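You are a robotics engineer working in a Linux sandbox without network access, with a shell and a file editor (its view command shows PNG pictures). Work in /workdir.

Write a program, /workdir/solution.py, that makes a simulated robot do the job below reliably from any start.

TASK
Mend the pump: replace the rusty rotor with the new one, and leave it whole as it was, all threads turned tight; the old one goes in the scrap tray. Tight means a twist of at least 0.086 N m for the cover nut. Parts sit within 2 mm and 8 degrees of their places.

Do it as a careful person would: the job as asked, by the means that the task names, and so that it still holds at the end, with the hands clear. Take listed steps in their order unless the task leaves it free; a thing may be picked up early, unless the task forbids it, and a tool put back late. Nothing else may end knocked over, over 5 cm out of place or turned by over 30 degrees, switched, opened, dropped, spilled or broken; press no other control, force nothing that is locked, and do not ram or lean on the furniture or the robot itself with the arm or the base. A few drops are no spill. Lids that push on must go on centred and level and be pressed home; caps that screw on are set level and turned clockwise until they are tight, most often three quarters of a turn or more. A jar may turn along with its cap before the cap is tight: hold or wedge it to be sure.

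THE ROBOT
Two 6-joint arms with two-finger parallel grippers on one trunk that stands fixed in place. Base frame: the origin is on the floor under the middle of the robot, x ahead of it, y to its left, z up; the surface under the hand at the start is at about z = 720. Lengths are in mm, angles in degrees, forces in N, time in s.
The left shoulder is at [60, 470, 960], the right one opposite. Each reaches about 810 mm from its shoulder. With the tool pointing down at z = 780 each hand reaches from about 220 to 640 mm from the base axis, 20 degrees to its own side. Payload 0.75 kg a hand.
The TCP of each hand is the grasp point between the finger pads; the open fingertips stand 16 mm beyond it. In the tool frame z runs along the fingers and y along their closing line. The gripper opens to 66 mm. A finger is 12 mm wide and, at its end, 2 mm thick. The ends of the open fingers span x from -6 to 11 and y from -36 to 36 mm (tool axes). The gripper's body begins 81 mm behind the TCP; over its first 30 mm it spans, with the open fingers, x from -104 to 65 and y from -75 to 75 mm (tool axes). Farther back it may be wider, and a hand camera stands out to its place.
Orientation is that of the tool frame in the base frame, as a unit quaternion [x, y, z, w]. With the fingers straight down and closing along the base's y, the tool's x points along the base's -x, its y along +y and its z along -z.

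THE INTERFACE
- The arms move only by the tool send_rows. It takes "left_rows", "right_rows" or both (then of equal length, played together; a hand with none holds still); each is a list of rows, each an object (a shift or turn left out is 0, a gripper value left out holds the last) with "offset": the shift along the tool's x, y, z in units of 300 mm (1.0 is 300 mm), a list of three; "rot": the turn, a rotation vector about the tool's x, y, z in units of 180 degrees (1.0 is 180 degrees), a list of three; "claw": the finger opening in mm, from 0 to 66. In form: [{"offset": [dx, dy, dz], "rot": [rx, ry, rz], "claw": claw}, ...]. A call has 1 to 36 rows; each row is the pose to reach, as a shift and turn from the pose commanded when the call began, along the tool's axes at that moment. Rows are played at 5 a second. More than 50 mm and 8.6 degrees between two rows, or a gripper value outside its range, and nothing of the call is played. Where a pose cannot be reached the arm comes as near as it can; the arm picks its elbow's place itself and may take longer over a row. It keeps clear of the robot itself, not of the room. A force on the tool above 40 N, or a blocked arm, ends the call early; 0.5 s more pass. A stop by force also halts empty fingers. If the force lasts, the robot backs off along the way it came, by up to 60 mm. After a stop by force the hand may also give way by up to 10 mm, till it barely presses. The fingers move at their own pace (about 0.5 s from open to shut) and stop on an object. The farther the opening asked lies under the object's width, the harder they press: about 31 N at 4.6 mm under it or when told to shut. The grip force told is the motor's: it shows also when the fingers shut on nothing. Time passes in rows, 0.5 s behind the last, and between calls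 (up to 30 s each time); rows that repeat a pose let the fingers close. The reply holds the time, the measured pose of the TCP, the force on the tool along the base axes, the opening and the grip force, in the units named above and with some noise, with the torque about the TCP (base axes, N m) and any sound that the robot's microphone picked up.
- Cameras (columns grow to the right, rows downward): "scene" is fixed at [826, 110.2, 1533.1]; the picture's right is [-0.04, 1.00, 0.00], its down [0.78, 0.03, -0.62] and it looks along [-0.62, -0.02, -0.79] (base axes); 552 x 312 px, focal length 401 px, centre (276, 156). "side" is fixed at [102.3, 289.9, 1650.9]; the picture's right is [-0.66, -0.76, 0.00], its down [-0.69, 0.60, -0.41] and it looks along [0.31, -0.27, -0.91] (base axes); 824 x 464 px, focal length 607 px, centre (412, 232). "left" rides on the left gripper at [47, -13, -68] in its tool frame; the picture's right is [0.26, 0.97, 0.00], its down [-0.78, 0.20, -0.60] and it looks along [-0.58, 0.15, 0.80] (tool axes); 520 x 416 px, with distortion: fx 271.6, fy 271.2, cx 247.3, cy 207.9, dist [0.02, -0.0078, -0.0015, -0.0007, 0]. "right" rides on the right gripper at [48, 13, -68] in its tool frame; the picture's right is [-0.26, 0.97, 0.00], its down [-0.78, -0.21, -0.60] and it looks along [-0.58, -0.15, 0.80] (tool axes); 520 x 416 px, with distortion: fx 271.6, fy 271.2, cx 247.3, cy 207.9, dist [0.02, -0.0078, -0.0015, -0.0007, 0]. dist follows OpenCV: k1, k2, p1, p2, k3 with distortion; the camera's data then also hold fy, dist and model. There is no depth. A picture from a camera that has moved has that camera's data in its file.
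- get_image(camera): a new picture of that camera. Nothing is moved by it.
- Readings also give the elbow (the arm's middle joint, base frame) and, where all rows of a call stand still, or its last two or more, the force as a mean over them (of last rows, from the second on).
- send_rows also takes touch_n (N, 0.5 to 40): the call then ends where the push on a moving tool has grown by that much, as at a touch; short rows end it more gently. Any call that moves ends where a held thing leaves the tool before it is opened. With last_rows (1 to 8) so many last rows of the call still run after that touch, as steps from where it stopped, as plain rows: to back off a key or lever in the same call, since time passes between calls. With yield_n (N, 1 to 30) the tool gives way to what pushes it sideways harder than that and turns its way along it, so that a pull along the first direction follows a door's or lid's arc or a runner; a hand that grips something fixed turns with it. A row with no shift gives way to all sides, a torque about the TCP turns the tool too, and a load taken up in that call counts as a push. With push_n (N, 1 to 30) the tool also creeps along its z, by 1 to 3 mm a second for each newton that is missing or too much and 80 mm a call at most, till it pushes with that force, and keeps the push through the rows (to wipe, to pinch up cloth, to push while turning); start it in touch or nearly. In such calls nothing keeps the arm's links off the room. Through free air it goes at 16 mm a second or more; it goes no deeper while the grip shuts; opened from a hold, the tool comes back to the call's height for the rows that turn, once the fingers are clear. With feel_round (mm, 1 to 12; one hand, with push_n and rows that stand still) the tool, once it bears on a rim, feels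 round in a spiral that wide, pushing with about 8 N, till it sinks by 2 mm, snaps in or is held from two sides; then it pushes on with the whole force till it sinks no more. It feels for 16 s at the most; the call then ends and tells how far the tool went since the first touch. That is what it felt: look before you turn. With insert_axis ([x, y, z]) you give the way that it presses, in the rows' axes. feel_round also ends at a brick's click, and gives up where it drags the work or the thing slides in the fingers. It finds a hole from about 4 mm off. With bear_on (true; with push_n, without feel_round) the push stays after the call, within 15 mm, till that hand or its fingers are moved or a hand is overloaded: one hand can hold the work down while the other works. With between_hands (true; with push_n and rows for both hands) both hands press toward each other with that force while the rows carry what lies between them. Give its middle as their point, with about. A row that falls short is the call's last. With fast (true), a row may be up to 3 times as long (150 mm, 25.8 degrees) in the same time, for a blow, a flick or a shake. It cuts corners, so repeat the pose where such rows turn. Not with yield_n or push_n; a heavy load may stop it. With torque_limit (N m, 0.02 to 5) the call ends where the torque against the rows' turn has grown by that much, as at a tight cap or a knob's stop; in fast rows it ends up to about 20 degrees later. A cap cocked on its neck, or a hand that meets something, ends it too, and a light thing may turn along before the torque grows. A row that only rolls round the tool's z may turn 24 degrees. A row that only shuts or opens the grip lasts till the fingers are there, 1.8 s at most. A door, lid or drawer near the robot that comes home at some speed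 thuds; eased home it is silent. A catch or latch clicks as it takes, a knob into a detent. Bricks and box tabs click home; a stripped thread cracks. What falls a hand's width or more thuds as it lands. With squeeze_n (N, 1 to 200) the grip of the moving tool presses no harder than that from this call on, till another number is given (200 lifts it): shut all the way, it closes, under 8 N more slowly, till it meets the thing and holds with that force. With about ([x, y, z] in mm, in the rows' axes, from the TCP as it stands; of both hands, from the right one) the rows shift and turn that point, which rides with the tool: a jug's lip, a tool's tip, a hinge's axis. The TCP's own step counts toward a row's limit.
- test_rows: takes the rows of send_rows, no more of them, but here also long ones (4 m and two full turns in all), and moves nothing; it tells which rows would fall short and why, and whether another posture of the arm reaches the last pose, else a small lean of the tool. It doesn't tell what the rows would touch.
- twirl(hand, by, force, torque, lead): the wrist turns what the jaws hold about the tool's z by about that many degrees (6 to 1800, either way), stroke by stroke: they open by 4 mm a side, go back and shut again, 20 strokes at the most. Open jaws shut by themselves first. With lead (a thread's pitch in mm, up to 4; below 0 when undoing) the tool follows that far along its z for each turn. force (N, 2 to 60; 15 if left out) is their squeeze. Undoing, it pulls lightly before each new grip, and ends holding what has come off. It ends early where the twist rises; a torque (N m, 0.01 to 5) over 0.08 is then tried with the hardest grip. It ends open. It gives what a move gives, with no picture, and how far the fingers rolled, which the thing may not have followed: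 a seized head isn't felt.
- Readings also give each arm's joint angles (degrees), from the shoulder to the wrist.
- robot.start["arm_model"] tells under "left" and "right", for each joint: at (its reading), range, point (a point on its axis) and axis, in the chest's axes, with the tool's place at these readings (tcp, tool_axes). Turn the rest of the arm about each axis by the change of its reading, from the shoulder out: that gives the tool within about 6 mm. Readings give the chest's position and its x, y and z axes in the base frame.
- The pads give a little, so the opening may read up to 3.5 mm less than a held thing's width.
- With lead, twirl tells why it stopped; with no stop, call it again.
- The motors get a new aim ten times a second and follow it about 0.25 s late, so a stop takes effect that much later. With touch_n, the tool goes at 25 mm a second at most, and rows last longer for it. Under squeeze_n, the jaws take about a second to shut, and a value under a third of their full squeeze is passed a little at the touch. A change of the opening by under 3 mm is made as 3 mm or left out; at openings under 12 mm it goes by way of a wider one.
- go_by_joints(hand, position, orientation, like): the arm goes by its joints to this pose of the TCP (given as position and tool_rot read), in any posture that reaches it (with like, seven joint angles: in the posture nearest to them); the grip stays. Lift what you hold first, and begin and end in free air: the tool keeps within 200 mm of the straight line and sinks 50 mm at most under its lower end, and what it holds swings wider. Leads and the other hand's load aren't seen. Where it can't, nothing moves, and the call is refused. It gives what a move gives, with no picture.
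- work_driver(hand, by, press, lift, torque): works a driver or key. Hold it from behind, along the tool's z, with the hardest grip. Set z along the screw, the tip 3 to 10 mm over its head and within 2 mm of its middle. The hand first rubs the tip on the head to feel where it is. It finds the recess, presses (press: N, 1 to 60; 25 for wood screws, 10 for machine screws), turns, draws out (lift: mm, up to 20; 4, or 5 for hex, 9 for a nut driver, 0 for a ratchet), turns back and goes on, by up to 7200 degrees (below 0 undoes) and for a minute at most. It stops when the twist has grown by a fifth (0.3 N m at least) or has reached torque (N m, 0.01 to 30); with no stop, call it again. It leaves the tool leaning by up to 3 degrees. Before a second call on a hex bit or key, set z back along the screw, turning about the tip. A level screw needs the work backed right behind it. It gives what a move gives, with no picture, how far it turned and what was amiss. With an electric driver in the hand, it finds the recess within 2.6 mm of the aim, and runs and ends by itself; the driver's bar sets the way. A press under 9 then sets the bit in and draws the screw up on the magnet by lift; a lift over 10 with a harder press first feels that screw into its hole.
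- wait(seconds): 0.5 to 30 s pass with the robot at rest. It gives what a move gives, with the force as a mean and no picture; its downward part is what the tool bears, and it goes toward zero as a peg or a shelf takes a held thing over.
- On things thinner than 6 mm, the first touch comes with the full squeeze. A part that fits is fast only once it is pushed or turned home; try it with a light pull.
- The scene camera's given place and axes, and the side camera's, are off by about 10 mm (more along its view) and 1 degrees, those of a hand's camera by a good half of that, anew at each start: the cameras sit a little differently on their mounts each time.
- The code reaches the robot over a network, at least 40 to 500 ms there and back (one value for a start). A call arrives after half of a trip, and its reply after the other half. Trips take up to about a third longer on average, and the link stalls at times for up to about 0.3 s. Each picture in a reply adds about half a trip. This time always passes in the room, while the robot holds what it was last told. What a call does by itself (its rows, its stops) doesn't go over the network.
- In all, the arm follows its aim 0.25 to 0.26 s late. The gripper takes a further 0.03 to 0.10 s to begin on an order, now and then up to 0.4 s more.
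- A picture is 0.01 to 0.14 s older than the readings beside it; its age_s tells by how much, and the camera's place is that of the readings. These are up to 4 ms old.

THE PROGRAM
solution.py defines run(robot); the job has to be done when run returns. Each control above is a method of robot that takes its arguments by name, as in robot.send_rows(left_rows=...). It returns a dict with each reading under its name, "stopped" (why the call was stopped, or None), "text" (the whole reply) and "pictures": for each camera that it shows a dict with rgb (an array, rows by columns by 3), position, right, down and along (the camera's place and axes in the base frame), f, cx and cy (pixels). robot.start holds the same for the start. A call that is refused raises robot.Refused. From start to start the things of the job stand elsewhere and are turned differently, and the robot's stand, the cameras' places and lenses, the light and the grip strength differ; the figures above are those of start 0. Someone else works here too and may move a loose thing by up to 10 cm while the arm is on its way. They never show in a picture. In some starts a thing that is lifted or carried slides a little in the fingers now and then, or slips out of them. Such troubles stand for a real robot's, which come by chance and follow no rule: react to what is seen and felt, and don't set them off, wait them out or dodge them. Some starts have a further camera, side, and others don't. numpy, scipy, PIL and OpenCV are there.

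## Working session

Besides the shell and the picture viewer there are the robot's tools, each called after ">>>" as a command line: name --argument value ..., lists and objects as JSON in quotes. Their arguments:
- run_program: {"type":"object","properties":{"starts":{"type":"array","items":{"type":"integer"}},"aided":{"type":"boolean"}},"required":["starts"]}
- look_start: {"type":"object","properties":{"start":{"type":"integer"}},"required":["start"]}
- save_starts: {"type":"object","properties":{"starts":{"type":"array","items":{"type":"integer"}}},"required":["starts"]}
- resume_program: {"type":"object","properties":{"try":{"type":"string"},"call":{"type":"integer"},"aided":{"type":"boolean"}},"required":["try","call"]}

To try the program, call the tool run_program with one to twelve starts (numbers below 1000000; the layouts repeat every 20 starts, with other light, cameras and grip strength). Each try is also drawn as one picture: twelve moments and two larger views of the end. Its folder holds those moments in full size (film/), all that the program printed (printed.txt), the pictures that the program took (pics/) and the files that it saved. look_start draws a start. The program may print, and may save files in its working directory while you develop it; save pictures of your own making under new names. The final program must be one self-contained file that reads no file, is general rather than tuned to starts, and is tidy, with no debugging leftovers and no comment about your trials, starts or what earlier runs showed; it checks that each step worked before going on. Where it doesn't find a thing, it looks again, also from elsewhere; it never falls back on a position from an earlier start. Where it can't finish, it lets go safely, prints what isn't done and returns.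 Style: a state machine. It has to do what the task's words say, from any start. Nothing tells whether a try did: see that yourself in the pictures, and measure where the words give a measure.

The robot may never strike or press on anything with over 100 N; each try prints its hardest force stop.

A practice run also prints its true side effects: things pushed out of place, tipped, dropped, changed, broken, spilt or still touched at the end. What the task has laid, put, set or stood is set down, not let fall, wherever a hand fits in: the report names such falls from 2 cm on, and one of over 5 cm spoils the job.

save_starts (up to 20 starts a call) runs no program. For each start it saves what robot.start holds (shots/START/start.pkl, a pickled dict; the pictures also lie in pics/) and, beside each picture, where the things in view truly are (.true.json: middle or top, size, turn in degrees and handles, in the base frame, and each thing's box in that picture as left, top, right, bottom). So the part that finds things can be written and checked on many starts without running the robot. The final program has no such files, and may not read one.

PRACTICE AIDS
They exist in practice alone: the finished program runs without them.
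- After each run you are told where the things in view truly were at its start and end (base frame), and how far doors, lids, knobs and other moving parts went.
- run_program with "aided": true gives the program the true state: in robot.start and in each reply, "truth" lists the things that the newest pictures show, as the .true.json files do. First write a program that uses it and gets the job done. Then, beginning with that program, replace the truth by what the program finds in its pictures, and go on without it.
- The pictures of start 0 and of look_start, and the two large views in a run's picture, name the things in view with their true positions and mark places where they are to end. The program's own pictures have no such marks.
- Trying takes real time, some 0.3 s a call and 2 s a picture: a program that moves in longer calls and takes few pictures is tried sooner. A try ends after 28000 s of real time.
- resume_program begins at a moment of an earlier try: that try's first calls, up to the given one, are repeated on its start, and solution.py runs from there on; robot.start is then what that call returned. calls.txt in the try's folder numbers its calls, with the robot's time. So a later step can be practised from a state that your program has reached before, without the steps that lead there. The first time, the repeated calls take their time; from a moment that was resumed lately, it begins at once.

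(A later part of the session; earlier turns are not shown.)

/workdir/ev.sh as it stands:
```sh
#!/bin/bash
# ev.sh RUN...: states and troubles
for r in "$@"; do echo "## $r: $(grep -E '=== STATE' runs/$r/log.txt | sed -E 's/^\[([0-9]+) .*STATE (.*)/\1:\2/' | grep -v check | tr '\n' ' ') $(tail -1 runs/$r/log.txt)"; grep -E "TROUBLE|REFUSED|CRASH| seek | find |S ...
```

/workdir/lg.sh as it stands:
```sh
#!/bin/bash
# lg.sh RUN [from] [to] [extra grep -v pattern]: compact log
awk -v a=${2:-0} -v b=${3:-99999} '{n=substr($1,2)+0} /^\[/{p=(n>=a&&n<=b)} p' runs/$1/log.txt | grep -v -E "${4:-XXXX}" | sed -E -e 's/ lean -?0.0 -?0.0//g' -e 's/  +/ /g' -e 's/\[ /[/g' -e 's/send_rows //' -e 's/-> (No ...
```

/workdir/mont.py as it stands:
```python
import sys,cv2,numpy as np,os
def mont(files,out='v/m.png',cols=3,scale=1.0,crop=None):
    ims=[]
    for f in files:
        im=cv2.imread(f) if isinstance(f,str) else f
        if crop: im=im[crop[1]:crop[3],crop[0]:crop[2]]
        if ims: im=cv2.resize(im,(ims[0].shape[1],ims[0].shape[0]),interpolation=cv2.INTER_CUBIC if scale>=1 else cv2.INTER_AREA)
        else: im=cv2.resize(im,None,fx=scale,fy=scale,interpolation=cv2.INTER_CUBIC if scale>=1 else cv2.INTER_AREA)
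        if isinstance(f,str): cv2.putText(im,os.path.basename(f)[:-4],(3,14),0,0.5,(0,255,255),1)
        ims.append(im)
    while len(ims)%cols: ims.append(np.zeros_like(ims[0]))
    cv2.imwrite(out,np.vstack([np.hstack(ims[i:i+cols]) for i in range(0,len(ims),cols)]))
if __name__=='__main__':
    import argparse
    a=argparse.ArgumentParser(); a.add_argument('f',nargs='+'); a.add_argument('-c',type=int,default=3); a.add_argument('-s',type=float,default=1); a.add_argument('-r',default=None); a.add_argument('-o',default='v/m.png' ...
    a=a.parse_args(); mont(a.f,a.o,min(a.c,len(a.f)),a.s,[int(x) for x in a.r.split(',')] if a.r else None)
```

>>> run_program --starts '[21,24,28,36,40,42,43,45,46,50,51,59]' --aided true

```text
start 21: the program ran to its end; ended at 1235 s after 679 calls; force stops 0; side effects: none; picture: runs/023_start21/film.png
truly, at the start (base frame, mm): rotor middle [383.0, -211.0, 751.0], turned 112.0 degrees; pump cover middle [320.0, 20.0, 786.0], turned -90.0 degrees; cover nut middle [320.0, 68.0, 788.0], turned -90.0 degrees; cover nut middle [320.0, -28.0, 788.0], turned -90.0 degrees; rusty rotor middle [320.0, 20.0, 781.0], turned -90.0 degrees; scrap top [360.0, 190.0, 724.0], turned -90.0 degrees; rotor rest middle [426.0, -181.0, 731.0], turned -129.0 degrees; leaflet middle [584.0, -62.0, 853.0], turned -90.0 degrees; scrap tray middle [360.0, 190.0, 735.0], turned -90.0 degrees; kitchen roll middle [570.0, 220.0, 835.0], turned 90.0 degrees; folded blue shorts middle [279.0, -462.0, 744.0], turned -89.0 degrees
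truly, at the end (base frame, mm): rotor middle [320.0, 20.0, 781.0], turned 90.0 degrees; pump cover middle [320.0, 20.0, 786.0], turned -90.0 degrees; cover nut middle [320.0, 68.0, 788.0], turned 96.0 degrees; cover nut middle [320.0, -28.0, 788.0], turned 155.0 degrees; rusty rotor middle [362.0, 195.0, 755.0], turned -136.0 degrees; scrap top [360.0, 190.0, 724.0], turned -90.0 degrees; folded blue shorts middle [279.0, -462.0, 744.0], turned -89.0 degrees; folded blue shorts middle [284.0, -458.0, 728.0], turned -91.0 degrees; scrap tray middle [360.0, 190.0, 735.0], turned -90.0 degrees; kitchen roll middle [570.0, 220.0, 835.0], turned 90.0 degrees; rotor rest middle [426.0, -181.0, 731.0], turned -129.0 degrees

start 24: the program ran to its end; ended at 1263 s after 682 calls; force stops 0; side effects: none; picture: runs/023_start24/film.png
truly, at the start (base frame, mm): rotor middle [414.0, -134.0, 751.0], turned 167.0 degrees; pump cover middle [320.0, 20.0, 786.0], turned -90.0 degrees; cover nut middle [320.0, 68.0, 788.0], turned -90.0 degrees; cover nut middle [320.0, -28.0, 788.0], turned -90.0 degrees; rusty rotor middle [320.0, 20.0, 781.0], turned -90.0 degrees; scrap top [320.0, 168.0, 724.0], turned 177.0 degrees; rotor rest middle [393.0, -193.0, 731.0], turned -74.0 degrees; leaflet middle [584.0, -62.0, 853.0], turned -90.0 degrees; scrap tray middle [320.0, 168.0, 735.0], turned 177.0 degrees; kitchen roll middle [570.0, 220.0, 835.0], turned 90.0 degrees; folded blue shorts middle [279.0, -462.0, 744.0], turned -89.0 degrees; folded blue shorts middle [283.0, -458.0, 728.0], turned -91.0 degrees
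truly, at the end (base frame, mm): rotor middle [320.0, 20.0, 781.0], turned -179.0 degrees; pump cover middle [320.0, 20.0, 786.0], turned -90.0 degrees; cover nut middle [320.0, 68.0, 788.0], turned 165.0 degrees; cover nut middle [320.0, -28.0, 788.0], turned 154.0 degrees; rusty rotor middle [315.0, 169.0, 755.0], turned -133.0 degrees; scrap top [320.0, 168.0, 724.0], turned 177.0 degrees; folded blue shorts middle [279.0, -462.0, 744.0], turned -89.0 degrees; folded blue shorts middle [283.0, -458.0, 728.0], turned -91.0 degrees; rotor rest middle [393.0, -193.0, 731.0], turned -74.0 degrees; scrap tray middle [320.0, 168.0, 735.0], turned 177.0 degrees; kitchen roll middle [570.0, 220.0, 835.0], turned 90.0 degrees

start 28: the program ran to its end; ended at 1166 s after 672 calls; force stops 0; side effects: none; picture: runs/023_start28/film.png
truly, at the start (base frame, mm): rotor middle [454.0, 4.0, 751.0], turned -5.0 degrees; pump cover middle [370.0, 120.0, 786.0], turned -90.0 degrees; cover nut middle [370.0, 168.0, 788.0], turned -90.0 degrees; cover nut middle [370.0, 72.0, 788.0], turned -90.0 degrees; rusty rotor middle [370.0, 120.0, 781.0], turned -90.0 degrees; scrap top [410.0, 290.0, 724.0], turned -90.0 degrees; rotor rest middle [440.0, -50.0, 731.0], turned -90.0 degrees; leaflet middle [634.0, 38.0, 853.0], turned -90.0 degrees; kitchen roll middle [620.0, 320.0, 835.0], turned 90.0 degrees; scrap tray middle [410.0, 290.0, 735.0], turned -90.0 degrees; folded blue shorts middle [329.0, -362.0, 744.0], turned -89.0 degrees; folded blue shorts middle [333.0, -358.0, 728.0], turned -91.0 degrees
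truly, at the end (base frame, mm): rotor middle [370.0, 120.0, 781.0], turned 2.0 degrees; pump cover middle [370.0, 120.0, 786.0], turned -90.0 degrees; cover nut middle [370.0, 168.0, 788.0], turned 114.0 degrees; cover nut middle [370.0, 72.0, 788.0], turned 105.0 degrees; rusty rotor middle [413.0, 295.0, 755.0], turned -137.0 degrees; scrap top [410.0, 290.0, 724.0], turned -90.0 degrees; folded blue shorts middle [329.0, -362.0, 744.0], turned -89.0 degrees; folded blue shorts middle [333.0, -358.0, 728.0], turned -91.0 degrees; scrap tray middle [410.0, 290.0, 735.0], turned -90.0 degrees; kitchen roll middle [620.0, 320.0, 835.0], turned 90.0 degrees

start 36: the program ran to its end; ended at 1397 s after 680 calls; force stops 0; side effects: none; picture: runs/023_start36/film.png
truly, at the start (base frame, mm): rotor middle [436.0, -173.0, 751.0], turned -74.0 degrees; pump cover middle [320.0, 20.0, 786.0], turned -90.0 degrees; cover nut middle [320.0, 68.0, 788.0], turned -90.0 degrees; cover nut middle [320.0, -28.0, 788.0], turned -90.0 degrees; rusty rotor middle [320.0, 20.0, 781.0], turned -90.0 degrees; scrap top [360.0, 190.0, 724.0], turned -90.0 degrees; kitchen roll middle [570.0, 220.0, 835.0], turned 90.0 degrees; scrap tray middle [360.0, 190.0, 735.0], turned -90.0 degrees; rotor rest middle [394.0, -173.0, 731.0], turned -56.0 degrees; leaflet middle [584.0, -62.0, 853.0], turned -90.0 degrees; folded blue shorts middle [279.0, -462.0, 744.0], turned -89.0 degrees; folded blue shorts middle [283.0, -458.0, 728.0], turned -91.0 degrees; oil can middle [770.0, 220.0, 813.0], turned 160.0 degrees
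truly, at the end (base frame, mm): rotor middle [320.0, 20.0, 781.0], turned -89.0 degrees; pump cover middle [320.0, 20.0, 786.0], turned -90.0 degrees; cover nut middle [320.0, 68.0, 788.0], turned 106.0 degrees; cover nut middle [320.0, -28.0, 788.0], turned 35.0 degrees; rusty rotor middle [364.0, 193.0, 755.0], turned -135.0 degrees; scrap top [360.0, 190.0, 724.0], turned -90.0 degrees; folded blue shorts middle [279.0, -462.0, 744.0], turned -89.0 degrees; folded blue shorts middle [283.0, -458.0, 728.0], turned -91.0 degrees; scrap tray middle [360.0, 190.0, 735.0], turned -90.0 degrees; rotor rest middle [394.0, -173.0, 731.0], turned -56.0 degrees; kitchen roll middle [570.0, 220.0, 835.0], turned 90.0 degrees

start 40: the program ran to its end; ended at 1188 s after 678 calls; force stops 0; side effects: none; picture: runs/023_start40/film.png
truly, at the start (base frame, mm): rotor middle [467.0, -18.0, 751.0], turned -99.0 degrees; pump cover middle [370.0, 70.0, 786.0], turned -90.0 degrees; cover nut middle [370.0, 118.0, 788.0], turned -90.0 degrees; cover nut middle [370.0, 22.0, 788.0], turned -90.0 degrees; rusty rotor middle [370.0, 70.0, 781.0], turned -90.0 degrees; scrap top [410.0, 240.0, 724.0], turned -90.0 degrees; scrap tray middle [410.0, 240.0, 735.0], turned -90.0 degrees; rotor rest middle [440.0, -100.0, 731.0], turned -90.0 degrees; kitchen roll middle [620.0, 270.0, 835.0], turned 90.0 degrees; leaflet middle [634.0, -12.0, 853.0], turned -90.0 degrees; folded blue shorts middle [329.0, -412.0, 744.0], turned -89.0 degrees
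truly, at the end (base frame, mm): rotor middle [370.0, 70.0, 781.0], turned -88.0 degrees; pump cover middle [370.0, 70.0, 786.0], turned -90.0 degrees; cover nut middle [370.0, 118.0, 788.0], turned 164.0 degrees; cover nut middle [370.0, 22.0, 788.0], turned 104.0 degrees; rusty rotor middle [412.0, 243.0, 755.0], turned -136.0 degrees; scrap top [410.0, 240.0, 724.0], turned -90.0 degrees; folded blue shorts middle [329.0, -412.0, 744.0], turned -89.0 degrees; folded blue shorts middle [333.0, -408.0, 728.0], turned -91.0 degrees; scrap tray middle [410.0, 240.0, 735.0], turned -90.0 degrees; kitchen roll middle [620.0, 270.0, 835.0], turned 90.0 degrees; rotor rest middle [440.0, -100.0, 731.0], turned -90.0 degrees

start 42: the program ran to its end; ended at 2320 s after 929 calls; force stops 0; side effects: none; picture: runs/023_start42/film.png
truly, at the start (base frame, mm): rotor middle [328.0, -212.0, 751.0], turned 35.0 degrees; pump cover middle [370.0, 20.0, 786.0], turned -90.0 degrees; cover nut middle [370.0, 68.0, 788.0], turned -90.0 degrees; cover nut middle [370.0, -28.0, 788.0], turned -90.0 degrees; rusty rotor middle [370.0, 20.0, 781.0], turned -90.0 degrees; scrap top [410.0, 190.0, 724.0], turned -90.0 degrees; rotor rest middle [318.0, -171.0, 731.0], turned -115.0 degrees; scrap tray middle [410.0, 190.0, 735.0], turned -90.0 degrees; leaflet middle [634.0, -62.0, 853.0], turned -90.0 degrees; kitchen roll middle [620.0, 220.0, 835.0], turned 90.0 degrees
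truly, at the end (base frame, mm): outer rotor ring middle [370.0, 23.0, 767.0], turned -92.0 degrees; rotor middle [370.0, 20.0, 781.0], turned 180.0 degrees; pump cover middle [336.0, -79.0, 740.0], turned 173.0 degrees; cover nut middle [288.0, 159.0, 725.0], turned -15.0 degrees; cover nut middle [317.0, -117.0, 725.0], turned 28.0 degrees; rusty rotor middle [413.0, 195.0, 755.0], turned -136.0 degrees; scrap top [410.0, 190.0, 724.0], turned -90.0 degrees; folded blue shorts middle [329.0, -462.0, 744.0], turned -89.0 degrees; folded blue shorts middle [334.0, -458.0, 728.0], turned -91.0 degrees; rotor rest middle [318.0, -171.0, 731.0], turned -115.0 degrees; scrap tray middle [410.0, 190.0, 735.0], turned -90.0 degrees; kitchen roll middle [620.0, 220.0, 835.0], turned 90.0 degrees
291 the cover slipped out of the fingers
591 the cover is nowhere to be seen
647 the cover is nowhere to be seen
703 the cover is nowhere to be seen
759 the cover is nowhere to be seen
815 the cover is nowhere to be seen
871 the cover is nowhere to be seen
Stopped, as the cover is nowhere to be seen. Not done: put cover on, put nut on

start 43: the program ran to its end; ended at 1162 s after 686 calls; force stops 0; side effects: none; picture: runs/023_start43/film.png
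truly, at the start (base frame, mm): rotor middle [425.0, -210.0, 751.0], turned 125.0 degrees; pump cover middle [420.0, 20.0, 786.0], turned -90.0 degrees; cover nut middle [420.0, 68.0, 788.0], turned -90.0 degrees; cover nut middle [420.0, -28.0, 788.0], turned -90.0 degrees; rusty rotor middle [420.0, 20.0, 781.0], turned -90.0 degrees; scrap top [460.0, 190.0, 724.0], turned -90.0 degrees; scrap tray middle [460.0, 190.0, 735.0], turned -90.0 degrees; rotor rest middle [490.0, -150.0, 731.0], turned -90.0 degrees; kitchen roll middle [670.0, 220.0, 835.0], turned 90.0 degrees; folded blue shorts middle [379.0, -462.0, 744.0], turned -89.0 degrees; folded blue shorts middle [383.0, -458.0, 728.0], turned -91.0 degrees; leaflet middle [684.0, -62.0, 853.0], turned -90.0 degrees
truly, at the end (base frame, mm): rotor middle [420.0, 20.0, 781.0], turned 180.0 degrees; pump cover middle [420.0, 20.0, 786.0], turned -90.0 degrees; cover nut middle [420.0, 68.0, 788.0], turned -74.0 degrees; cover nut middle [420.0, -28.0, 788.0], turned 83.0 degrees; rusty rotor middle [462.0, 193.0, 755.0], turned 45.0 degrees; scrap top [460.0, 190.0, 724.0], turned -90.0 degrees; folded blue shorts middle [379.0, -462.0, 744.0], turned -89.0 degrees; folded blue shorts middle [383.0, -458.0, 728.0], turned -91.0 degrees; scrap tray middle [460.0, 190.0, 735.0], turned -90.0 degrees; rotor rest middle [490.0, -150.0, 731.0], turned -90.0 degrees; kitchen roll middle [670.0, 220.0, 835.0], turned 90.0 degrees

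start 45: the program ran to its end; ended at 1057 s after 695 calls; force stops 0; side effects: none; picture: runs/023_start45/film.png
truly, at the start (base frame, mm): rotor middle [448.0, -197.0, 751.0], turned 102.0 degrees; pump cover middle [320.0, 20.0, 786.0], turned -90.0 degrees; cover nut middle [320.0, 68.0, 788.0], turned -90.0 degrees; cover nut middle [320.0, -28.0, 788.0], turned -90.0 degrees; rusty rotor middle [320.0, 20.0, 781.0], turned -90.0 degrees; scrap top [360.0, 190.0, 724.0], turned -90.0 degrees; kitchen roll middle [570.0, 220.0, 835.0], turned 90.0 degrees; scrap tray middle [360.0, 190.0, 735.0], turned -90.0 degrees; rotor rest middle [390.0, -150.0, 731.0], turned -90.0 degrees; leaflet middle [584.0, -62.0, 853.0], turned -90.0 degrees; folded blue shorts middle [279.0, -462.0, 744.0], turned -89.0 degrees; folded blue shorts middle [283.0, -458.0, 728.0], turned -91.0 degrees
truly, at the end (base frame, mm): rotor middle [320.0, 20.0, 781.0], turned 90.0 degrees; pump cover middle [320.0, 20.0, 786.0], turned -90.0 degrees; cover nut middle [320.0, 68.0, 788.0], turned 95.0 degrees; cover nut middle [320.0, -28.0, 788.0], turned 153.0 degrees; rusty rotor middle [363.0, 194.0, 755.0], turned -135.0 degrees; scrap top [360.0, 190.0, 724.0], turned -90.0 degrees; folded blue shorts middle [279.0, -462.0, 744.0], turned -89.0 degrees; folded blue shorts middle [283.0, -458.0, 728.0], turned -91.0 degrees; scrap tray middle [360.0, 190.0, 735.0], turned -90.0 degrees; kitchen roll middle [570.0, 220.0, 835.0], turned 90.0 degrees; rotor rest middle [390.0, -150.0, 731.0], turned -90.0 degrees

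start 46: the program ran to its end; ended at 1286 s after 710 calls; force stops 0; side effects: none; picture: runs/023_start46/film.png
truly, at the start (base frame, mm): rotor middle [361.0, -128.0, 751.0], turned -91.0 degrees; pump cover middle [420.0, 20.0, 786.0], turned -90.0 degrees; cover nut middle [420.0, 68.0, 788.0], turned -90.0 degrees; cover nut middle [420.0, -28.0, 788.0], turned -90.0 degrees; rusty rotor middle [420.0, 20.0, 781.0], turned -90.0 degrees; scrap top [460.0, 190.0, 724.0], turned -90.0 degrees; scrap tray middle [460.0, 190.0, 735.0], turned -90.0 degrees; rotor rest middle [405.0, -152.0, 731.0], turned -78.0 degrees; kitchen roll middle [670.0, 220.0, 835.0], turned 90.0 degrees
truly, at the end (base frame, mm): rotor middle [420.0, 20.0, 781.0], turned -91.0 degrees; pump cover middle [420.0, 20.0, 786.0], turned -90.0 degrees; cover nut middle [420.0, 68.0, 788.0], turned -74.0 degrees; cover nut middle [420.0, -28.0, 788.0], turned 142.0 degrees; rusty rotor middle [464.0, 194.0, 755.0], turned -134.0 degrees; scrap top [460.0, 190.0, 724.0], turned -90.0 degrees; folded blue shorts middle [379.0, -462.0, 744.0], turned -89.0 degrees; folded blue shorts middle [384.0, -458.0, 728.0], turned -91.0 degrees; rotor rest middle [405.0, -152.0, 731.0], turned -78.0 degrees; scrap tray middle [460.0, 190.0, 735.0], turned -90.0 degrees

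start 50: the program ran to its end; ended at 1139 s after 712 calls; force stops 0; side effects: none; picture: runs/023_start50/film.png
truly, at the start (base frame, mm): rotor middle [425.0, -41.0, 751.0], turned 122.0 degrees; pump cover middle [320.0, 70.0, 786.0], turned -90.0 degrees; cover nut middle [320.0, 118.0, 788.0], turned -90.0 degrees; cover nut middle [320.0, 22.0, 788.0], turned -90.0 degrees; rusty rotor middle [320.0, 70.0, 781.0], turned -90.0 degrees; scrap top [360.0, 240.0, 724.0], turned -90.0 degrees; kitchen roll middle [570.0, 270.0, 835.0], turned 90.0 degrees; rotor rest middle [390.0, -100.0, 731.0], turned -90.0 degrees; scrap tray middle [360.0, 240.0, 735.0], turned -90.0 degrees; leaflet middle [584.0, -12.0, 853.0], turned -90.0 degrees
truly, at the end (base frame, mm): rotor middle [320.0, 70.0, 781.0], turned -180.0 degrees; pump cover middle [320.0, 71.0, 786.0], turned -90.0 degrees; cover nut middle [320.0, 118.0, 788.0], turned -135.0 degrees; cover nut middle [320.0, 22.0, 788.0], turned 155.0 degrees; rusty rotor middle [361.0, 245.0, 755.0], turned -136.0 degrees; scrap top [360.0, 240.0, 724.0], turned -90.0 degrees; folded blue shorts middle [279.0, -412.0, 744.0], turned -89.0 degrees; folded blue shorts middle [283.0, -408.0, 728.0], turned -91.0 degrees; scrap tray middle [360.0, 240.0, 735.0], turned -90.0 degrees; kitchen roll middle [570.0, 270.0, 835.0], turned 90.0 degrees; rotor rest middle [390.0, -100.0, 731.0], turned -90.0 degrees; wooden stool middle [698.0, -458.0, 930.0], turned 90.0 degrees

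start 51: the program ran to its end; ended at 1142 s after 702 calls; force stops 0; side effects: none; picture: runs/023_start51/film.png
truly, at the start (base frame, mm): rotor middle [422.0, -232.0, 751.0], turned 103.0 degrees; pump cover middle [370.0, -30.0, 786.0], turned -90.0 degrees; cover nut middle [370.0, 18.0, 788.0], turned -90.0 degrees; cover nut middle [370.0, -78.0, 788.0], turned -90.0 degrees; rusty rotor middle [370.0, -30.0, 781.0], turned -90.0 degrees; scrap top [410.0, 140.0, 724.0], turned -90.0 degrees; scrap tray middle [410.0, 140.0, 735.0], turned -90.0 degrees; rotor rest middle [378.0, -234.0, 731.0], turned -86.0 degrees; kitchen roll middle [620.0, 170.0, 835.0], turned 90.0 degrees; leaflet middle [634.0, -112.0, 853.0], turned -90.0 degrees; folded blue shorts middle [329.0, -512.0, 744.0], turned -89.0 degrees; folded blue shorts middle [333.0, -508.0, 728.0], turned -91.0 degrees
truly, at the end (base frame, mm): rotor middle [370.0, -30.0, 781.0], turned 92.0 degrees; pump cover middle [370.0, -30.0, 786.0], turned -90.0 degrees; cover nut middle [370.0, 18.0, 788.0], turned 165.0 degrees; cover nut middle [370.0, -78.0, 788.0], turned 153.0 degrees; rusty rotor middle [411.0, 143.0, 755.0], turned -45.0 degrees; scrap top [410.0, 140.0, 724.0], turned -90.0 degrees; folded blue shorts middle [329.0, -512.0, 744.0], turned -89.0 degrees; folded blue shorts middle [333.0, -508.0, 728.0], turned -91.0 degrees; rotor rest middle [378.0, -234.0, 731.0], turned -86.0 degrees; scrap tray middle [410.0, 140.0, 735.0], turned -90.0 degrees; kitchen roll middle [620.0, 170.0, 835.0], turned 90.0 degrees

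start 59: the program ran to its end; ended at 1157 s after 677 calls; force stops 0; side effects: none; picture: runs/023_start59/film.png
truly, at the start (base frame, mm): rotor middle [417.0, -161.0, 751.0], turned -148.0 degrees; pump cover middle [420.0, 70.0, 786.0], turned -90.0 degrees; cover nut middle [420.0, 118.0, 788.0], turned -90.0 degrees; cover nut middle [420.0, 22.0, 788.0], turned -90.0 degrees; rusty rotor middle [420.0, 70.0, 781.0], turned -90.0 degrees; scrap top [460.0, 240.0, 724.0], turned -90.0 degrees; scrap tray middle [460.0, 240.0, 735.0], turned -90.0 degrees; rotor rest middle [490.0, -100.0, 731.0], turned -90.0 degrees; kitchen roll middle [670.0, 270.0, 835.0], turned 90.0 degrees; folded blue shorts middle [379.0, -412.0, 744.0], turned -89.0 degrees; folded blue shorts middle [383.0, -408.0, 728.0], turned -91.0 degrees; leaflet middle [684.0, -12.0, 853.0], turned -90.0 degrees
truly, at the end (base frame, mm): rotor middle [420.0, 70.0, 781.0], turned -87.0 degrees; pump cover middle [420.0, 70.0, 786.0], turned -90.0 degrees; cover nut middle [420.0, 118.0, 788.0], turned -5.0 degrees; cover nut middle [420.0, 22.0, 788.0], turned 165.0 degrees; rusty rotor middle [463.0, 245.0, 755.0], turned -136.0 degrees; folded blue shorts middle [379.0, -412.0, 744.0], turned -89.0 degrees; folded blue shorts middle [383.0, -408.0, 728.0], turned -91.0 degrees; scrap tray middle [460.0, 240.0, 735.0], turned -90.0 degrees; kitchen roll middle [670.0, 270.0, 835.0], turned 90.0 degrees; rotor rest middle [490.0, -100.0, 731.0], turned -90.0 degrees
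```

```bash
cd /workdir; ./ev.sh $(ls runs | grep ^023) | cut -c1-230 | awk 'NR<70'; python tt.py $(ls runs | grep ^023) | cut -c1-400
```

```text
## 023_start21: 0:survey 53:take_nut_off 162:take_nut_off 276:take_cover_off 318:scrap_old_rotor 359:fit_new_rotor 400:put_cover_on 451:put_nut_on 571:put_nut_on 677:finish  [679 1235s] END real 1643.34 cpu 57.36
[45 80s] find Job scrap tray  -> True
[45 80s] find Job new rotor  -> True
## 023_start24: 0:survey 53:take_nut_off 164:take_nut_off 272:take_cover_off 315:scrap_old_rotor 359:fit_new_rotor 408:put_cover_on 457:put_nut_on 573:put_nut_on 680:finish  [682 1263s] END real 1817.26 cpu 93.56
[45 81s] find Job scrap tray  -> True
[45 81s] find Job new rotor  -> True
## 023_start28: 0:survey 53:take_nut_off 160:take_nut_off 269:take_cover_off 310:scrap_old_rotor 348:fit_new_rotor 393:put_cover_on 439:put_nut_on 558:put_nut_on 670:finish  [672 1166s] END real 1589.05 cpu 57.84
[45 76s] find Job scrap tray  -> True
[45 76s] find Job new rotor  -> True
## 023_start36: 0:survey 64:take_nut_off 173:take_nut_off 276:take_cover_off 319:scrap_old_rotor 358:fit_new_rotor 403:put_cover_on 456:put_nut_on 567:put_nut_on 678:finish  [680 1397s] END real 1924.58 cpu 100.52
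[45 92s] find Job scrap tray  -> True
[45 92s] find Job new rotor  -> False
[53 134s] find Job new rotor  -> True
[64 160s] find Job new rotor  25 -> True
[64 160s] seek Job new rotor  -> 
## 023_start40: 0:survey 64:take_nut_off 173:take_nut_off 279:take_cover_off 322:scrap_old_rotor 361:fit_new_rotor 411:put_cover_on 465:put_nut_on 573:put_nut_on 676:finish  [678 1188s] END real 1742.12 cpu 102.68
[45 79s] find Job scrap tray  -> True
[45 79s] find Job new rotor  -> False
[53 118s] find Job new rotor  -> True
[64 142s] find Job new rotor  25 -> True
[64 142s] seek Job new rotor  -> 
## 023_start42: 0:survey 53:take_nut_off 151:take_nut_off 266:take_cover_off 291:recover 417:scrap_old_rotor 505:fit_new_rotor 591:put_cover_on 591:recover 647:put_cover_on 647:recover 703:put_cover_on 703:recover 759:put_cover_on
[45 73s] find Job scrap tray  -> True
[45 73s] find Job new rotor  -> True
[291 463s] move right <62.2 -157.0 129.1 yaw 45 lean -0.2 -1.1 v> 12 None TROUBLE the cover slipped out of the fingers
[303 476s] find Job cover  -> False
[311 490s] find Job cover  -> False
[319 509s] find Job cover  -> False
[330 542s] find Job cover  -> False
[338 567s] find Job cover  -> False
[346 593s] find Job cover  -> False
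[346 593s] seek Job cover  -> []
[346 593s] find Job nut  -> True
[354 628s] find Job nut  25 -> False
[365 652s] find Job nut  -> True
[376 691s] find Job nut  25 -> False
[387 713s] find Job nut  -> True
[398 758s] find Job nut  25 -> False
[406 774s] find Job nut  -> True
[417 814s] find Job nut  25 -> True
[417 814s] seek Job nut  -> 
[459 881s] find Job cover  -> False
[470 910s] find Job cover  -> False
[478 933s] find Job cover  -> False
[489 970s] find Job cover  -> False
[497 1002s] find Job cover  -> False
[505 1034s] find Job cover  -> False
[505 1034s] seek Job cover  -> []
[548 1121s] find Job cover  -> False
[556 1137s] find Job cover  -> False
[564 1160s] find Job cover  -> False
[575 1195s] find Job cover  -> False
[583 1223s] find Job cover  -> False
[591 1252s] find Job cover  -> False
[591 1252s] seek Job cover  -> []
[591 1252s] arrange Job cover [[<0.0 0.0 54.0 yaw 0 lean 0.0 0.0> 0]] True TROUBLE the cover is nowhere to be seen
[601 1284s] find Job cover  -> False
[612 1312s] find Job cover  -> False
[620 1335s] find Job cover  -> False
[631 1371s] find Job cover  -> False
[639 1399s] find Job cover  -> False
[647 1430s] find Job cover  -> False
[647 1430s] seek Job cover  -> []
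[647 1430s] arrange Job cover [[<0.0 0.0 54.0 yaw 0 lean 0.0 0.0> 0]] True TROUBLE the cover is nowhere to be seen
[657 1460s] find Job cover  -> False
[668 1490s] find Job cover  -> False
[676 1512s] find Job cover  -> False
[687 1548s] find Job cover  -> False
[695 1577s] find Job cover  -> False
023_start21 [slide 338 rusty rotor 0.68 [-0.1, -0.1, 2.9, -0.2, -0.8, 0.8]] ins:0@29.4 ins:0@53.7 ins:0@70.0 STOP554:-13 13 23 g25.30 ~2278 z62.4 y96.0 | [slide 587 nut 0.85 [0.8, -0.2, -2.8, -0.0, -0.8, -0.5]] ins:0@69.0 STOP660:-8 15 22 g25.10 ~2275 z63.2 y155.0 |
023_start24 ins:0@31.0 ins:0@53.7 ins:0@69.0 STOP554:-10 12 15 20 19(w12.8) g21.10 ~2284 z61.4 y165.0 | ins:0@68.5 STOP662:-8 11 20 23 g21.20 ~2282 z62.4 y154.0 |
023_start28 ins:0@29.8 ins:0@53.7 ins:0@69.5 STOP540:-12 8 23 27 g31.80 ~2285 z62.3 y114.0 | ins:0@70.2 STOP653:-11 16 22 g32.10 ~2284 z62.5 y105.0 |
023_start36 [slide 379 new rotor 0.62 [0.4, 0.1, -2.4, 0.2, -1.1, 0.4]] ins:0@32.0 ins:0@53.8 ins:0@69.3 STOP550:-14 16 19 g27.00 ~2281 z61.8 y106.0 | ins:0@69.6 STOP661:-14 14 19 g27.40 ~2279 z62.2 y35.0 |
023_start40 [slide 151 nut 0.6 [-0.4, 0.1, 3.0, 0.0, 1.3, -0.1]] ins:0@30.2 ins:0@54.4 ins:0@69.5 STOP555:-17 10 19 24 g27.20 ~2279 z62.6 y164.0 | ins:0@69.8 STOP659:-6 14 22 g26.90 ~2285 z62.2 y104.0 |
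023_start42 ins:0@29.4
023_start43 ins:0@31.4 ins:0@54.4 ins:0@68.9 STOP551:-20 19 22 g31.00 ~2280 z61.9 y-74.0 | ins:0@68.7 STOP667:-14 16 20 g31.10 ~2278 z63.1 y83.0 |
023_start45 ins:0@29.4 ins:0@54.1 ins:0@69.3 STOP532:-16 20 19 g33.00 ~2275 z62.0 y95.0 | ins:1@68.6 STOP676:-18 19 18 g33.20 ~2275 z62.7 y153.0 |
023_start46 ins:0@31.5 ins:0@53.7 ins:0@69.5 STOP542:-17 14 19 g31.40 ~2278 z63.2 y-74.0 | [slide 574 nut 0.72 [-0.3, -0.1, -1.7, -0.0, -0.6, -0.3]] ins:0@69.2 STOP690:-11 12 16 25 g31.80 ~2275 z62.8 y142.0 |
023_start50 ins:0@29.6 ins:0@54.1 ins:0@68.8 STOP576:-16 15 25 g32.50 ~2284 z61.8 y-135.0 | ins:0@69.4 STOP693:-14 18 22 g33.00 ~2279 z62.1 y155.0 |
023_start51 [slide 138 nut 0.55 [-0.3, 0.0, 2.0, -0.0, 0.3, -0.1]] [slide 330 rusty rotor 0.36 [-0.6, 0.2, 2.1, 0.1, 1.1, -0.2]] [slide 334 rusty rotor 0.6 [-0.6, 0.0, 2.5, -0.0, 0.7, -1.4]] [slide 336 rusty rotor 0.71 [-0.9, 0.0, 1.4, -0.0, -2.8, -0.8]] ins:0@30.7 ins:0@53.8 ins:0@69.4 STOP557:-13 11 20 25 g23.00 ~2286 z61.2 y165.0 | ins:0@68.6 STOP682:-18 7 19 27 g23.30 ~2282 z63.2 y153.0 |
023_start59 [slide 359 new rotor 0.71 [1.0, 0.0, -2.3, 0.1, 1.6, 0.6]] [slide 376 new rotor 0.76 [0.3, -0.1, -2.3, 0.2, -2.8, -1.4]] ins:0@31.3 ins:0@53.7 ins:0@70.3 STOP541:-18 14 24 g32.90 ~2280 z62.2 y-5.0 | ins:0@70.2 STOP658:-14 19 22 g33.30 ~2280 z62.4 y165.0 |
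```

View /workdir/runs/023_start42/film.png

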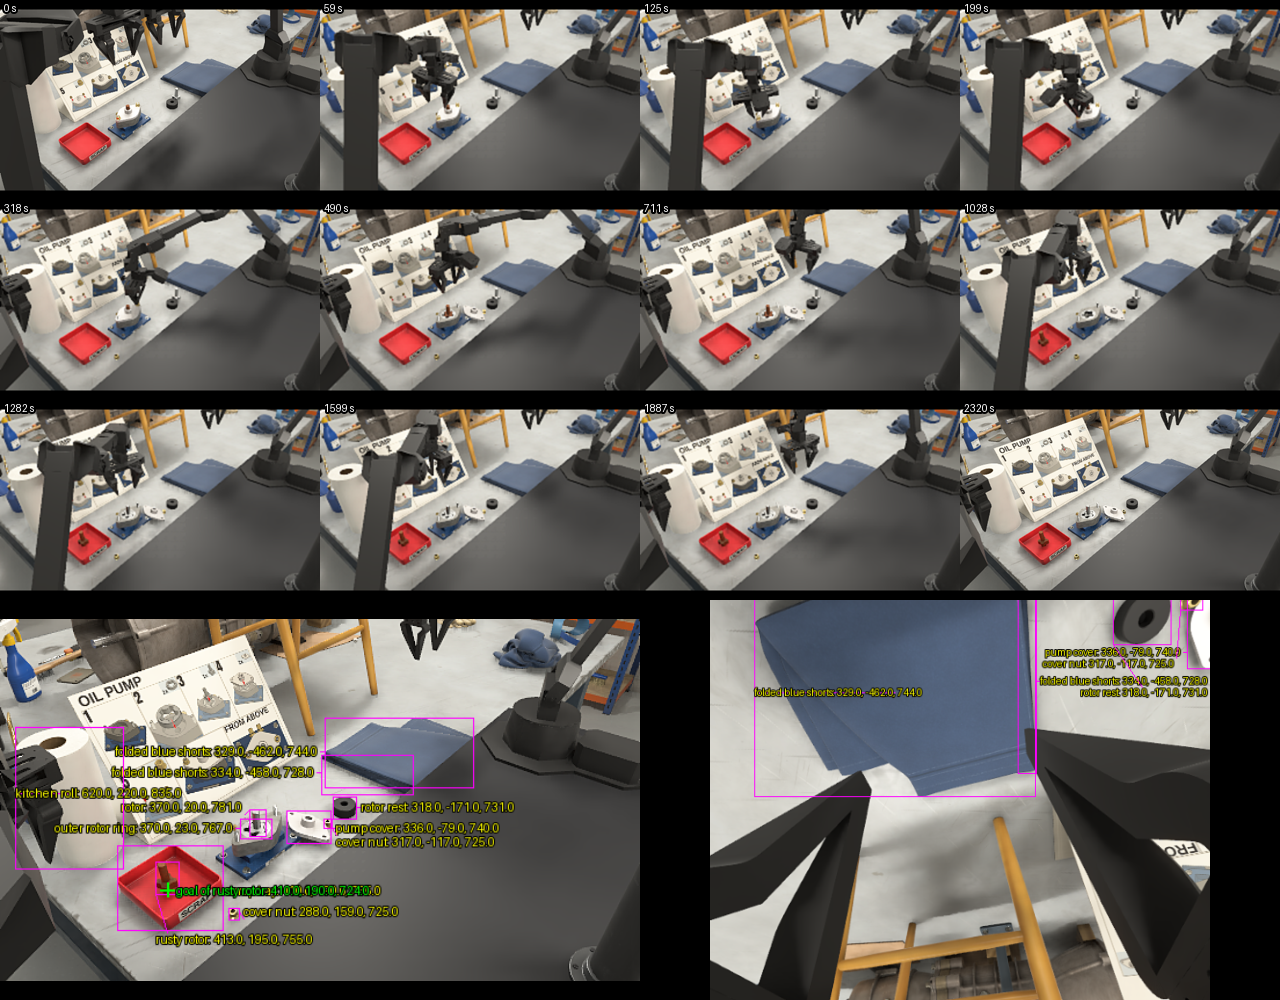

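```bash
cd /workdir && ./lg.sh 023_start42 289 311 "correct| \. | fit |nut|rotor \[|tray" | cut -c1-170 | head -60; grep TRUTH runs/023_start42/log.txt | awk '{n=substr($1,2)+0} n>285&&n<320' | cut -c1-250; python show.py 023_start42 297 299 301 303 -n
```

```text
[289 458s] TRUTH pump cover [0. 1. 116.] y-90.0 t2
[289 458s] posefit [view289] 162 0.92 <0.0 0.9 103.5 yaw -0 lean -1.4 -1.2> cover [-0.25 -0.01 -1.21 0.21 0.75 0.18]
[289 458s] sight cover [view289] [0.70 0.30 2.50 0.50 4 1.50] [12 8 5 3 2 2] array(3, 3) -> True
[289 458s] sight_held right -> view289
[289 458s] take right cover <-2.3 0.0 26.6 yaw -180 v> -> None
[290 460s] roll right -78.16 at <-3.5 1.4 131.0 yaw 102 lean -0.5 -0.9 v> press -2.57
[291 463s] SAYS stopped in row 7 (right hand): the held thing left the tool; the commanded pose is now the measured one
[291 463s] move right <62.2 -157.0 129.1 yaw 45 lean -0.2 -1.1 v> 12 None TROUBLE the cover slipped out of the fingers
[291 463s] travel right <62.2 -157.0 59.0 yaw 45 lean -0.2 -1.1 v> TROUBLE the cover slipped out of the fingers
[291 463s] set_down right <60.0 -159.0 0.0 yaw -135> TROUBLE the cover slipped out of the fingers
[291 463s] take_cover_off TROUBLE the cover slipped out of the fingers
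[291 463s] === STATE recover
[293 465s] move right <25.8 -70.3 135.2 yaw 76 lean -0.5 -1.0 v> 8 at <26.2 -70.6 136.3 yaw 76 lean -0.8 -1.2 v> press -2.07
[293 465s] recover -> check
[293 465s] === STATE check
[295 467s] roll right 70.31 at <26.3 -70.7 136.7 yaw 146 lean -0.8 -1.1 v> press -1.17
[296 470s] move right <0.0 0.0 170.0 yaw -167 v> 20 66 at <0.2 -0.7 170.1 yaw -167 lean -0.2 -0.1 v> press 0.46
[296 470s] travel right <0.0 0.0 170.0 yaw -167 v> 66 -> None
[298 472s] roll right -90 at <-0.1 0.3 170.1 yaw 103 lean -0.1 0.1 v> press -0.17
[300 474s] roll right -90 at <-0.5 0.3 168.7 yaw 13 lean -0.0 0.2 v> press -0.36
[302 476s] roll right -90 at <0.5 1.7 169.8 yaw -77 lean -0.2 -0.1 v> press -0.50
[303 476s] look_round right [0 0 170] -> [view297 view299 view301 view303]
[303 476s] posefit [view303] 167 0.23 <-3.2 -11.9 54.0 yaw 18> cover [-0.23 0.13 -0.01 0.01 -0. -1.64]
[303 476s] posefit [view303] 192 0.26 <-2.8 -11.9 51.7 yaw 17 lean -4.0 -2.5> cover [0.42 -0. -2.31 2.57 -3.99 -0.87]
[303 476s] posefit [view303] 187 0.27 <8.1 -5.7 54.1 yaw 10> cover [-0.91 0.27 0.01 -0. 0. 0.42]
[303 476s] posefit [view303] 209 0.30 <7.3 -5.6 55.1 yaw 10 lean 3.6 2.9> cover [-0.81 0.16 0.99 -2.89 3.56 -0.41]
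[303 476s] posefit [view303] 163 0.22 <-3.4 -14.8 54.0 yaw 9> cover [-0.41 0.21 -0. 0. -0.01 -1.23]
[303 476s] posefit [view303] 172 0.23 <-3.2 -14.3 52.9 yaw 8 lean -3.8 -0.6> cover [0.23 0.47 -1.12 0.68 -3.77 -1.02]
[303 476s] posefit [view303] 205 0.28 <0.3 -13.8 54.1 yaw 21> cover [0.3 1.16 0. 0. -0. 1.16]
[303 476s] posefit [view303] 194 0.27 <0.4 -13.7 53.5 yaw 22 lean -2.2 -0.6> cover [0.06 0.16 -0.53 0.59 -2.16 0.36]
[303 476s] posefit [view303] 207 0.28 <-8.3 12.7 54.0 yaw 0> cover [0.73 0.68 -0.01 0. 0. 0.39]
[303 476s] posefit [view303] 237 0.32 <-8.1 12.7 49.5 yaw 0 lean 0.4 -1.4> cover [0.13 0.06 -4.56 1.36 0.42 0.07]
[303 476s] posefit [view303] 161 0.22 <-8.6 12.2 54.0 yaw 10> cover [0.44 0.19 -0.01 0.01 0.01 -0.39]
[303 476s] posefit [view303] 170 0.23 <-8.8 12.3 53.3 yaw 11 lean 3.4 -0.7> cover [-0.23 0.06 -0.74 0.73 3.37 0.97]
[303 476s] posefit [view303] 194 0.27 <11.3 2.8 54.0 yaw 11> cover [-0.72 -0.17 -0.02 -0. -0.01 0.77]
[303 476s] posefit [view303] 217 0.30 <11.2 2.7 53.3 yaw 11 lean -4.3 -0.9> cover [-0.12 -0.14 -0.7 0.9 -4.29 -0.03]
[303 476s] posefit [view303] 169 0.23 <-2.7 -9.8 54.0 yaw 29> cover [0.26 -0.83 -0.01 -0.01 -0. -1.41]
[303 476s] posefit [view303] 174 0.24 <-2.8 -9.6 53.7 yaw 27 lean -1.2 4.3> cover [-0.03 0.21 -0.32 -4.32 -1.29 -1.49]
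[303 476s] find cover [view297 view299 view301 view303] -> False
[304 484s] move right <8.9 -26.0 160.0 yaw -79 v> 20 66 at <8.5 -25.4 159.1 yaw -79 lean 0.1 -0.1 v> press -2.54
[304 484s] travel right <8.9 -26.0 160.0 yaw -79 v> 66 -> None
[306 486s] roll right 90 at <8.6 -26.7 159.5 yaw 10 lean 0.2 0.1 v> press -2.39
[308 488s] roll right 90 at <9.0 -26.7 160.6 yaw 100 lean -0.1 0.1 v> press -2.33
[310 490s] roll right 90 at <9.2 -26.3 161.9 yaw -170 lean -0.1 -0.0 v> press -2.27
[311 490s] look_round right [8.92 -25.99 160. ] -> [view305 view307 view309 view311]
[311 490s] posefit [view303] 133 0.37 <-47.1 -320.6 0.0 yaw 98> cover [-2.08 -2.63 0. 0. 0. -1.5 ]
[311 490s] posefit [view303] 132 0.37 <-48.8 -320.8 0.5 yaw 101 lean -1.0 -1.6> cover [-1.76 -0.16 0.49 1.54 -1.01 2.69]
[311 490s] posefit [view303] 127 0.35 <-68.4 -316.4 0.0 yaw 84> cover [3.56 -4.4 0. 0. 0. -5.63]
[311 490s] posefit [view303] 150 0.44 <-67.1 -318.3 1.4 yaw 74 lean 1.7 -2.6> cover [1.39 -1.94 1.39 2.46 1.95 -10.48]
[311 490s] posefit [view303] 109 0.30 <-56.0 -325.8 0.0 yaw 108> cover [1.03 -1.84 0. 0. 0. -1.98]
[311 490s] posefit [view303] 143 0.41 <-53.6 -325.1 0.4 yaw 111 lean 5.1 -8.0> cover [2.36 0.79 0.4 8.09 4.92 2.84]
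[311 490s] posefit [view303] 142 0.39 <-43.8 -319.1 0.0 yaw 85> cover [1.17 -4.06 0. 0. 0. -4.91]
[311 490s] posefit [view303] 129 0.36 <-46.0 -320.7 1.6 yaw 81 lean -2.2 -1.3> cover [-2.15 -1.65 1.63 1.32 -2.12 -3.75]
[311 490s] posefit [view303] 129 0.35 <-72.2 -318.7 0.0 yaw 96> cover [-0.22 -3.69 0. 0. 0. -3.79]
[311 490s] posefit [view303] 118 0.34 <-73.2 -319.0 1.1 yaw 86 lean 4.4 1.0> cover [-1.01 -0.32 1.12 -1.37 4.29 -10.28]
[311 490s] posefit [view303] 341 0.24 <8.3 12.0 54.0 yaw 0> cover [-0.67 0.02 -0.01 -0.01 0. 0.26]
[311 490s] posefit [view303] 410 0.29 <7.9 12.4 49.7 yaw 0 lean 1.5 -1.6> cover [-0.39 0.39 -4.3 1.57 1.5 -0.09]
[311 490s] posefit [view303] 274 0.20 <-9.3 5.9 54.0 yaw 172> cover [-0.27 -0.15 -0.02 -0. 0.01 2.11]
[311 490s] posefit [view303] 320 0.24 <-9.9 6.7 52.0 yaw 173 lean 7.4 1.2> cover [-0.63 0.89 -2. -1.2 7.42 0.63]
[311 490s] posefit [view303] 148 0.40 <-65.1 -321.8 -0.0 yaw 74> cover [-2.13 -0.77 -0. 0.01 0. -5.66]
[289 458s]       TRUTH pump cover [  0.   1. 116.] y-90.0 t2
[297 470s]      TRUTH outer rotor ring [ 0.  3. 47.] y-90.0 t0; pump cover [-34. -99.  20.] y173.0 t13; cover nut [ -53. -137.    5.] y28.0 t0
```

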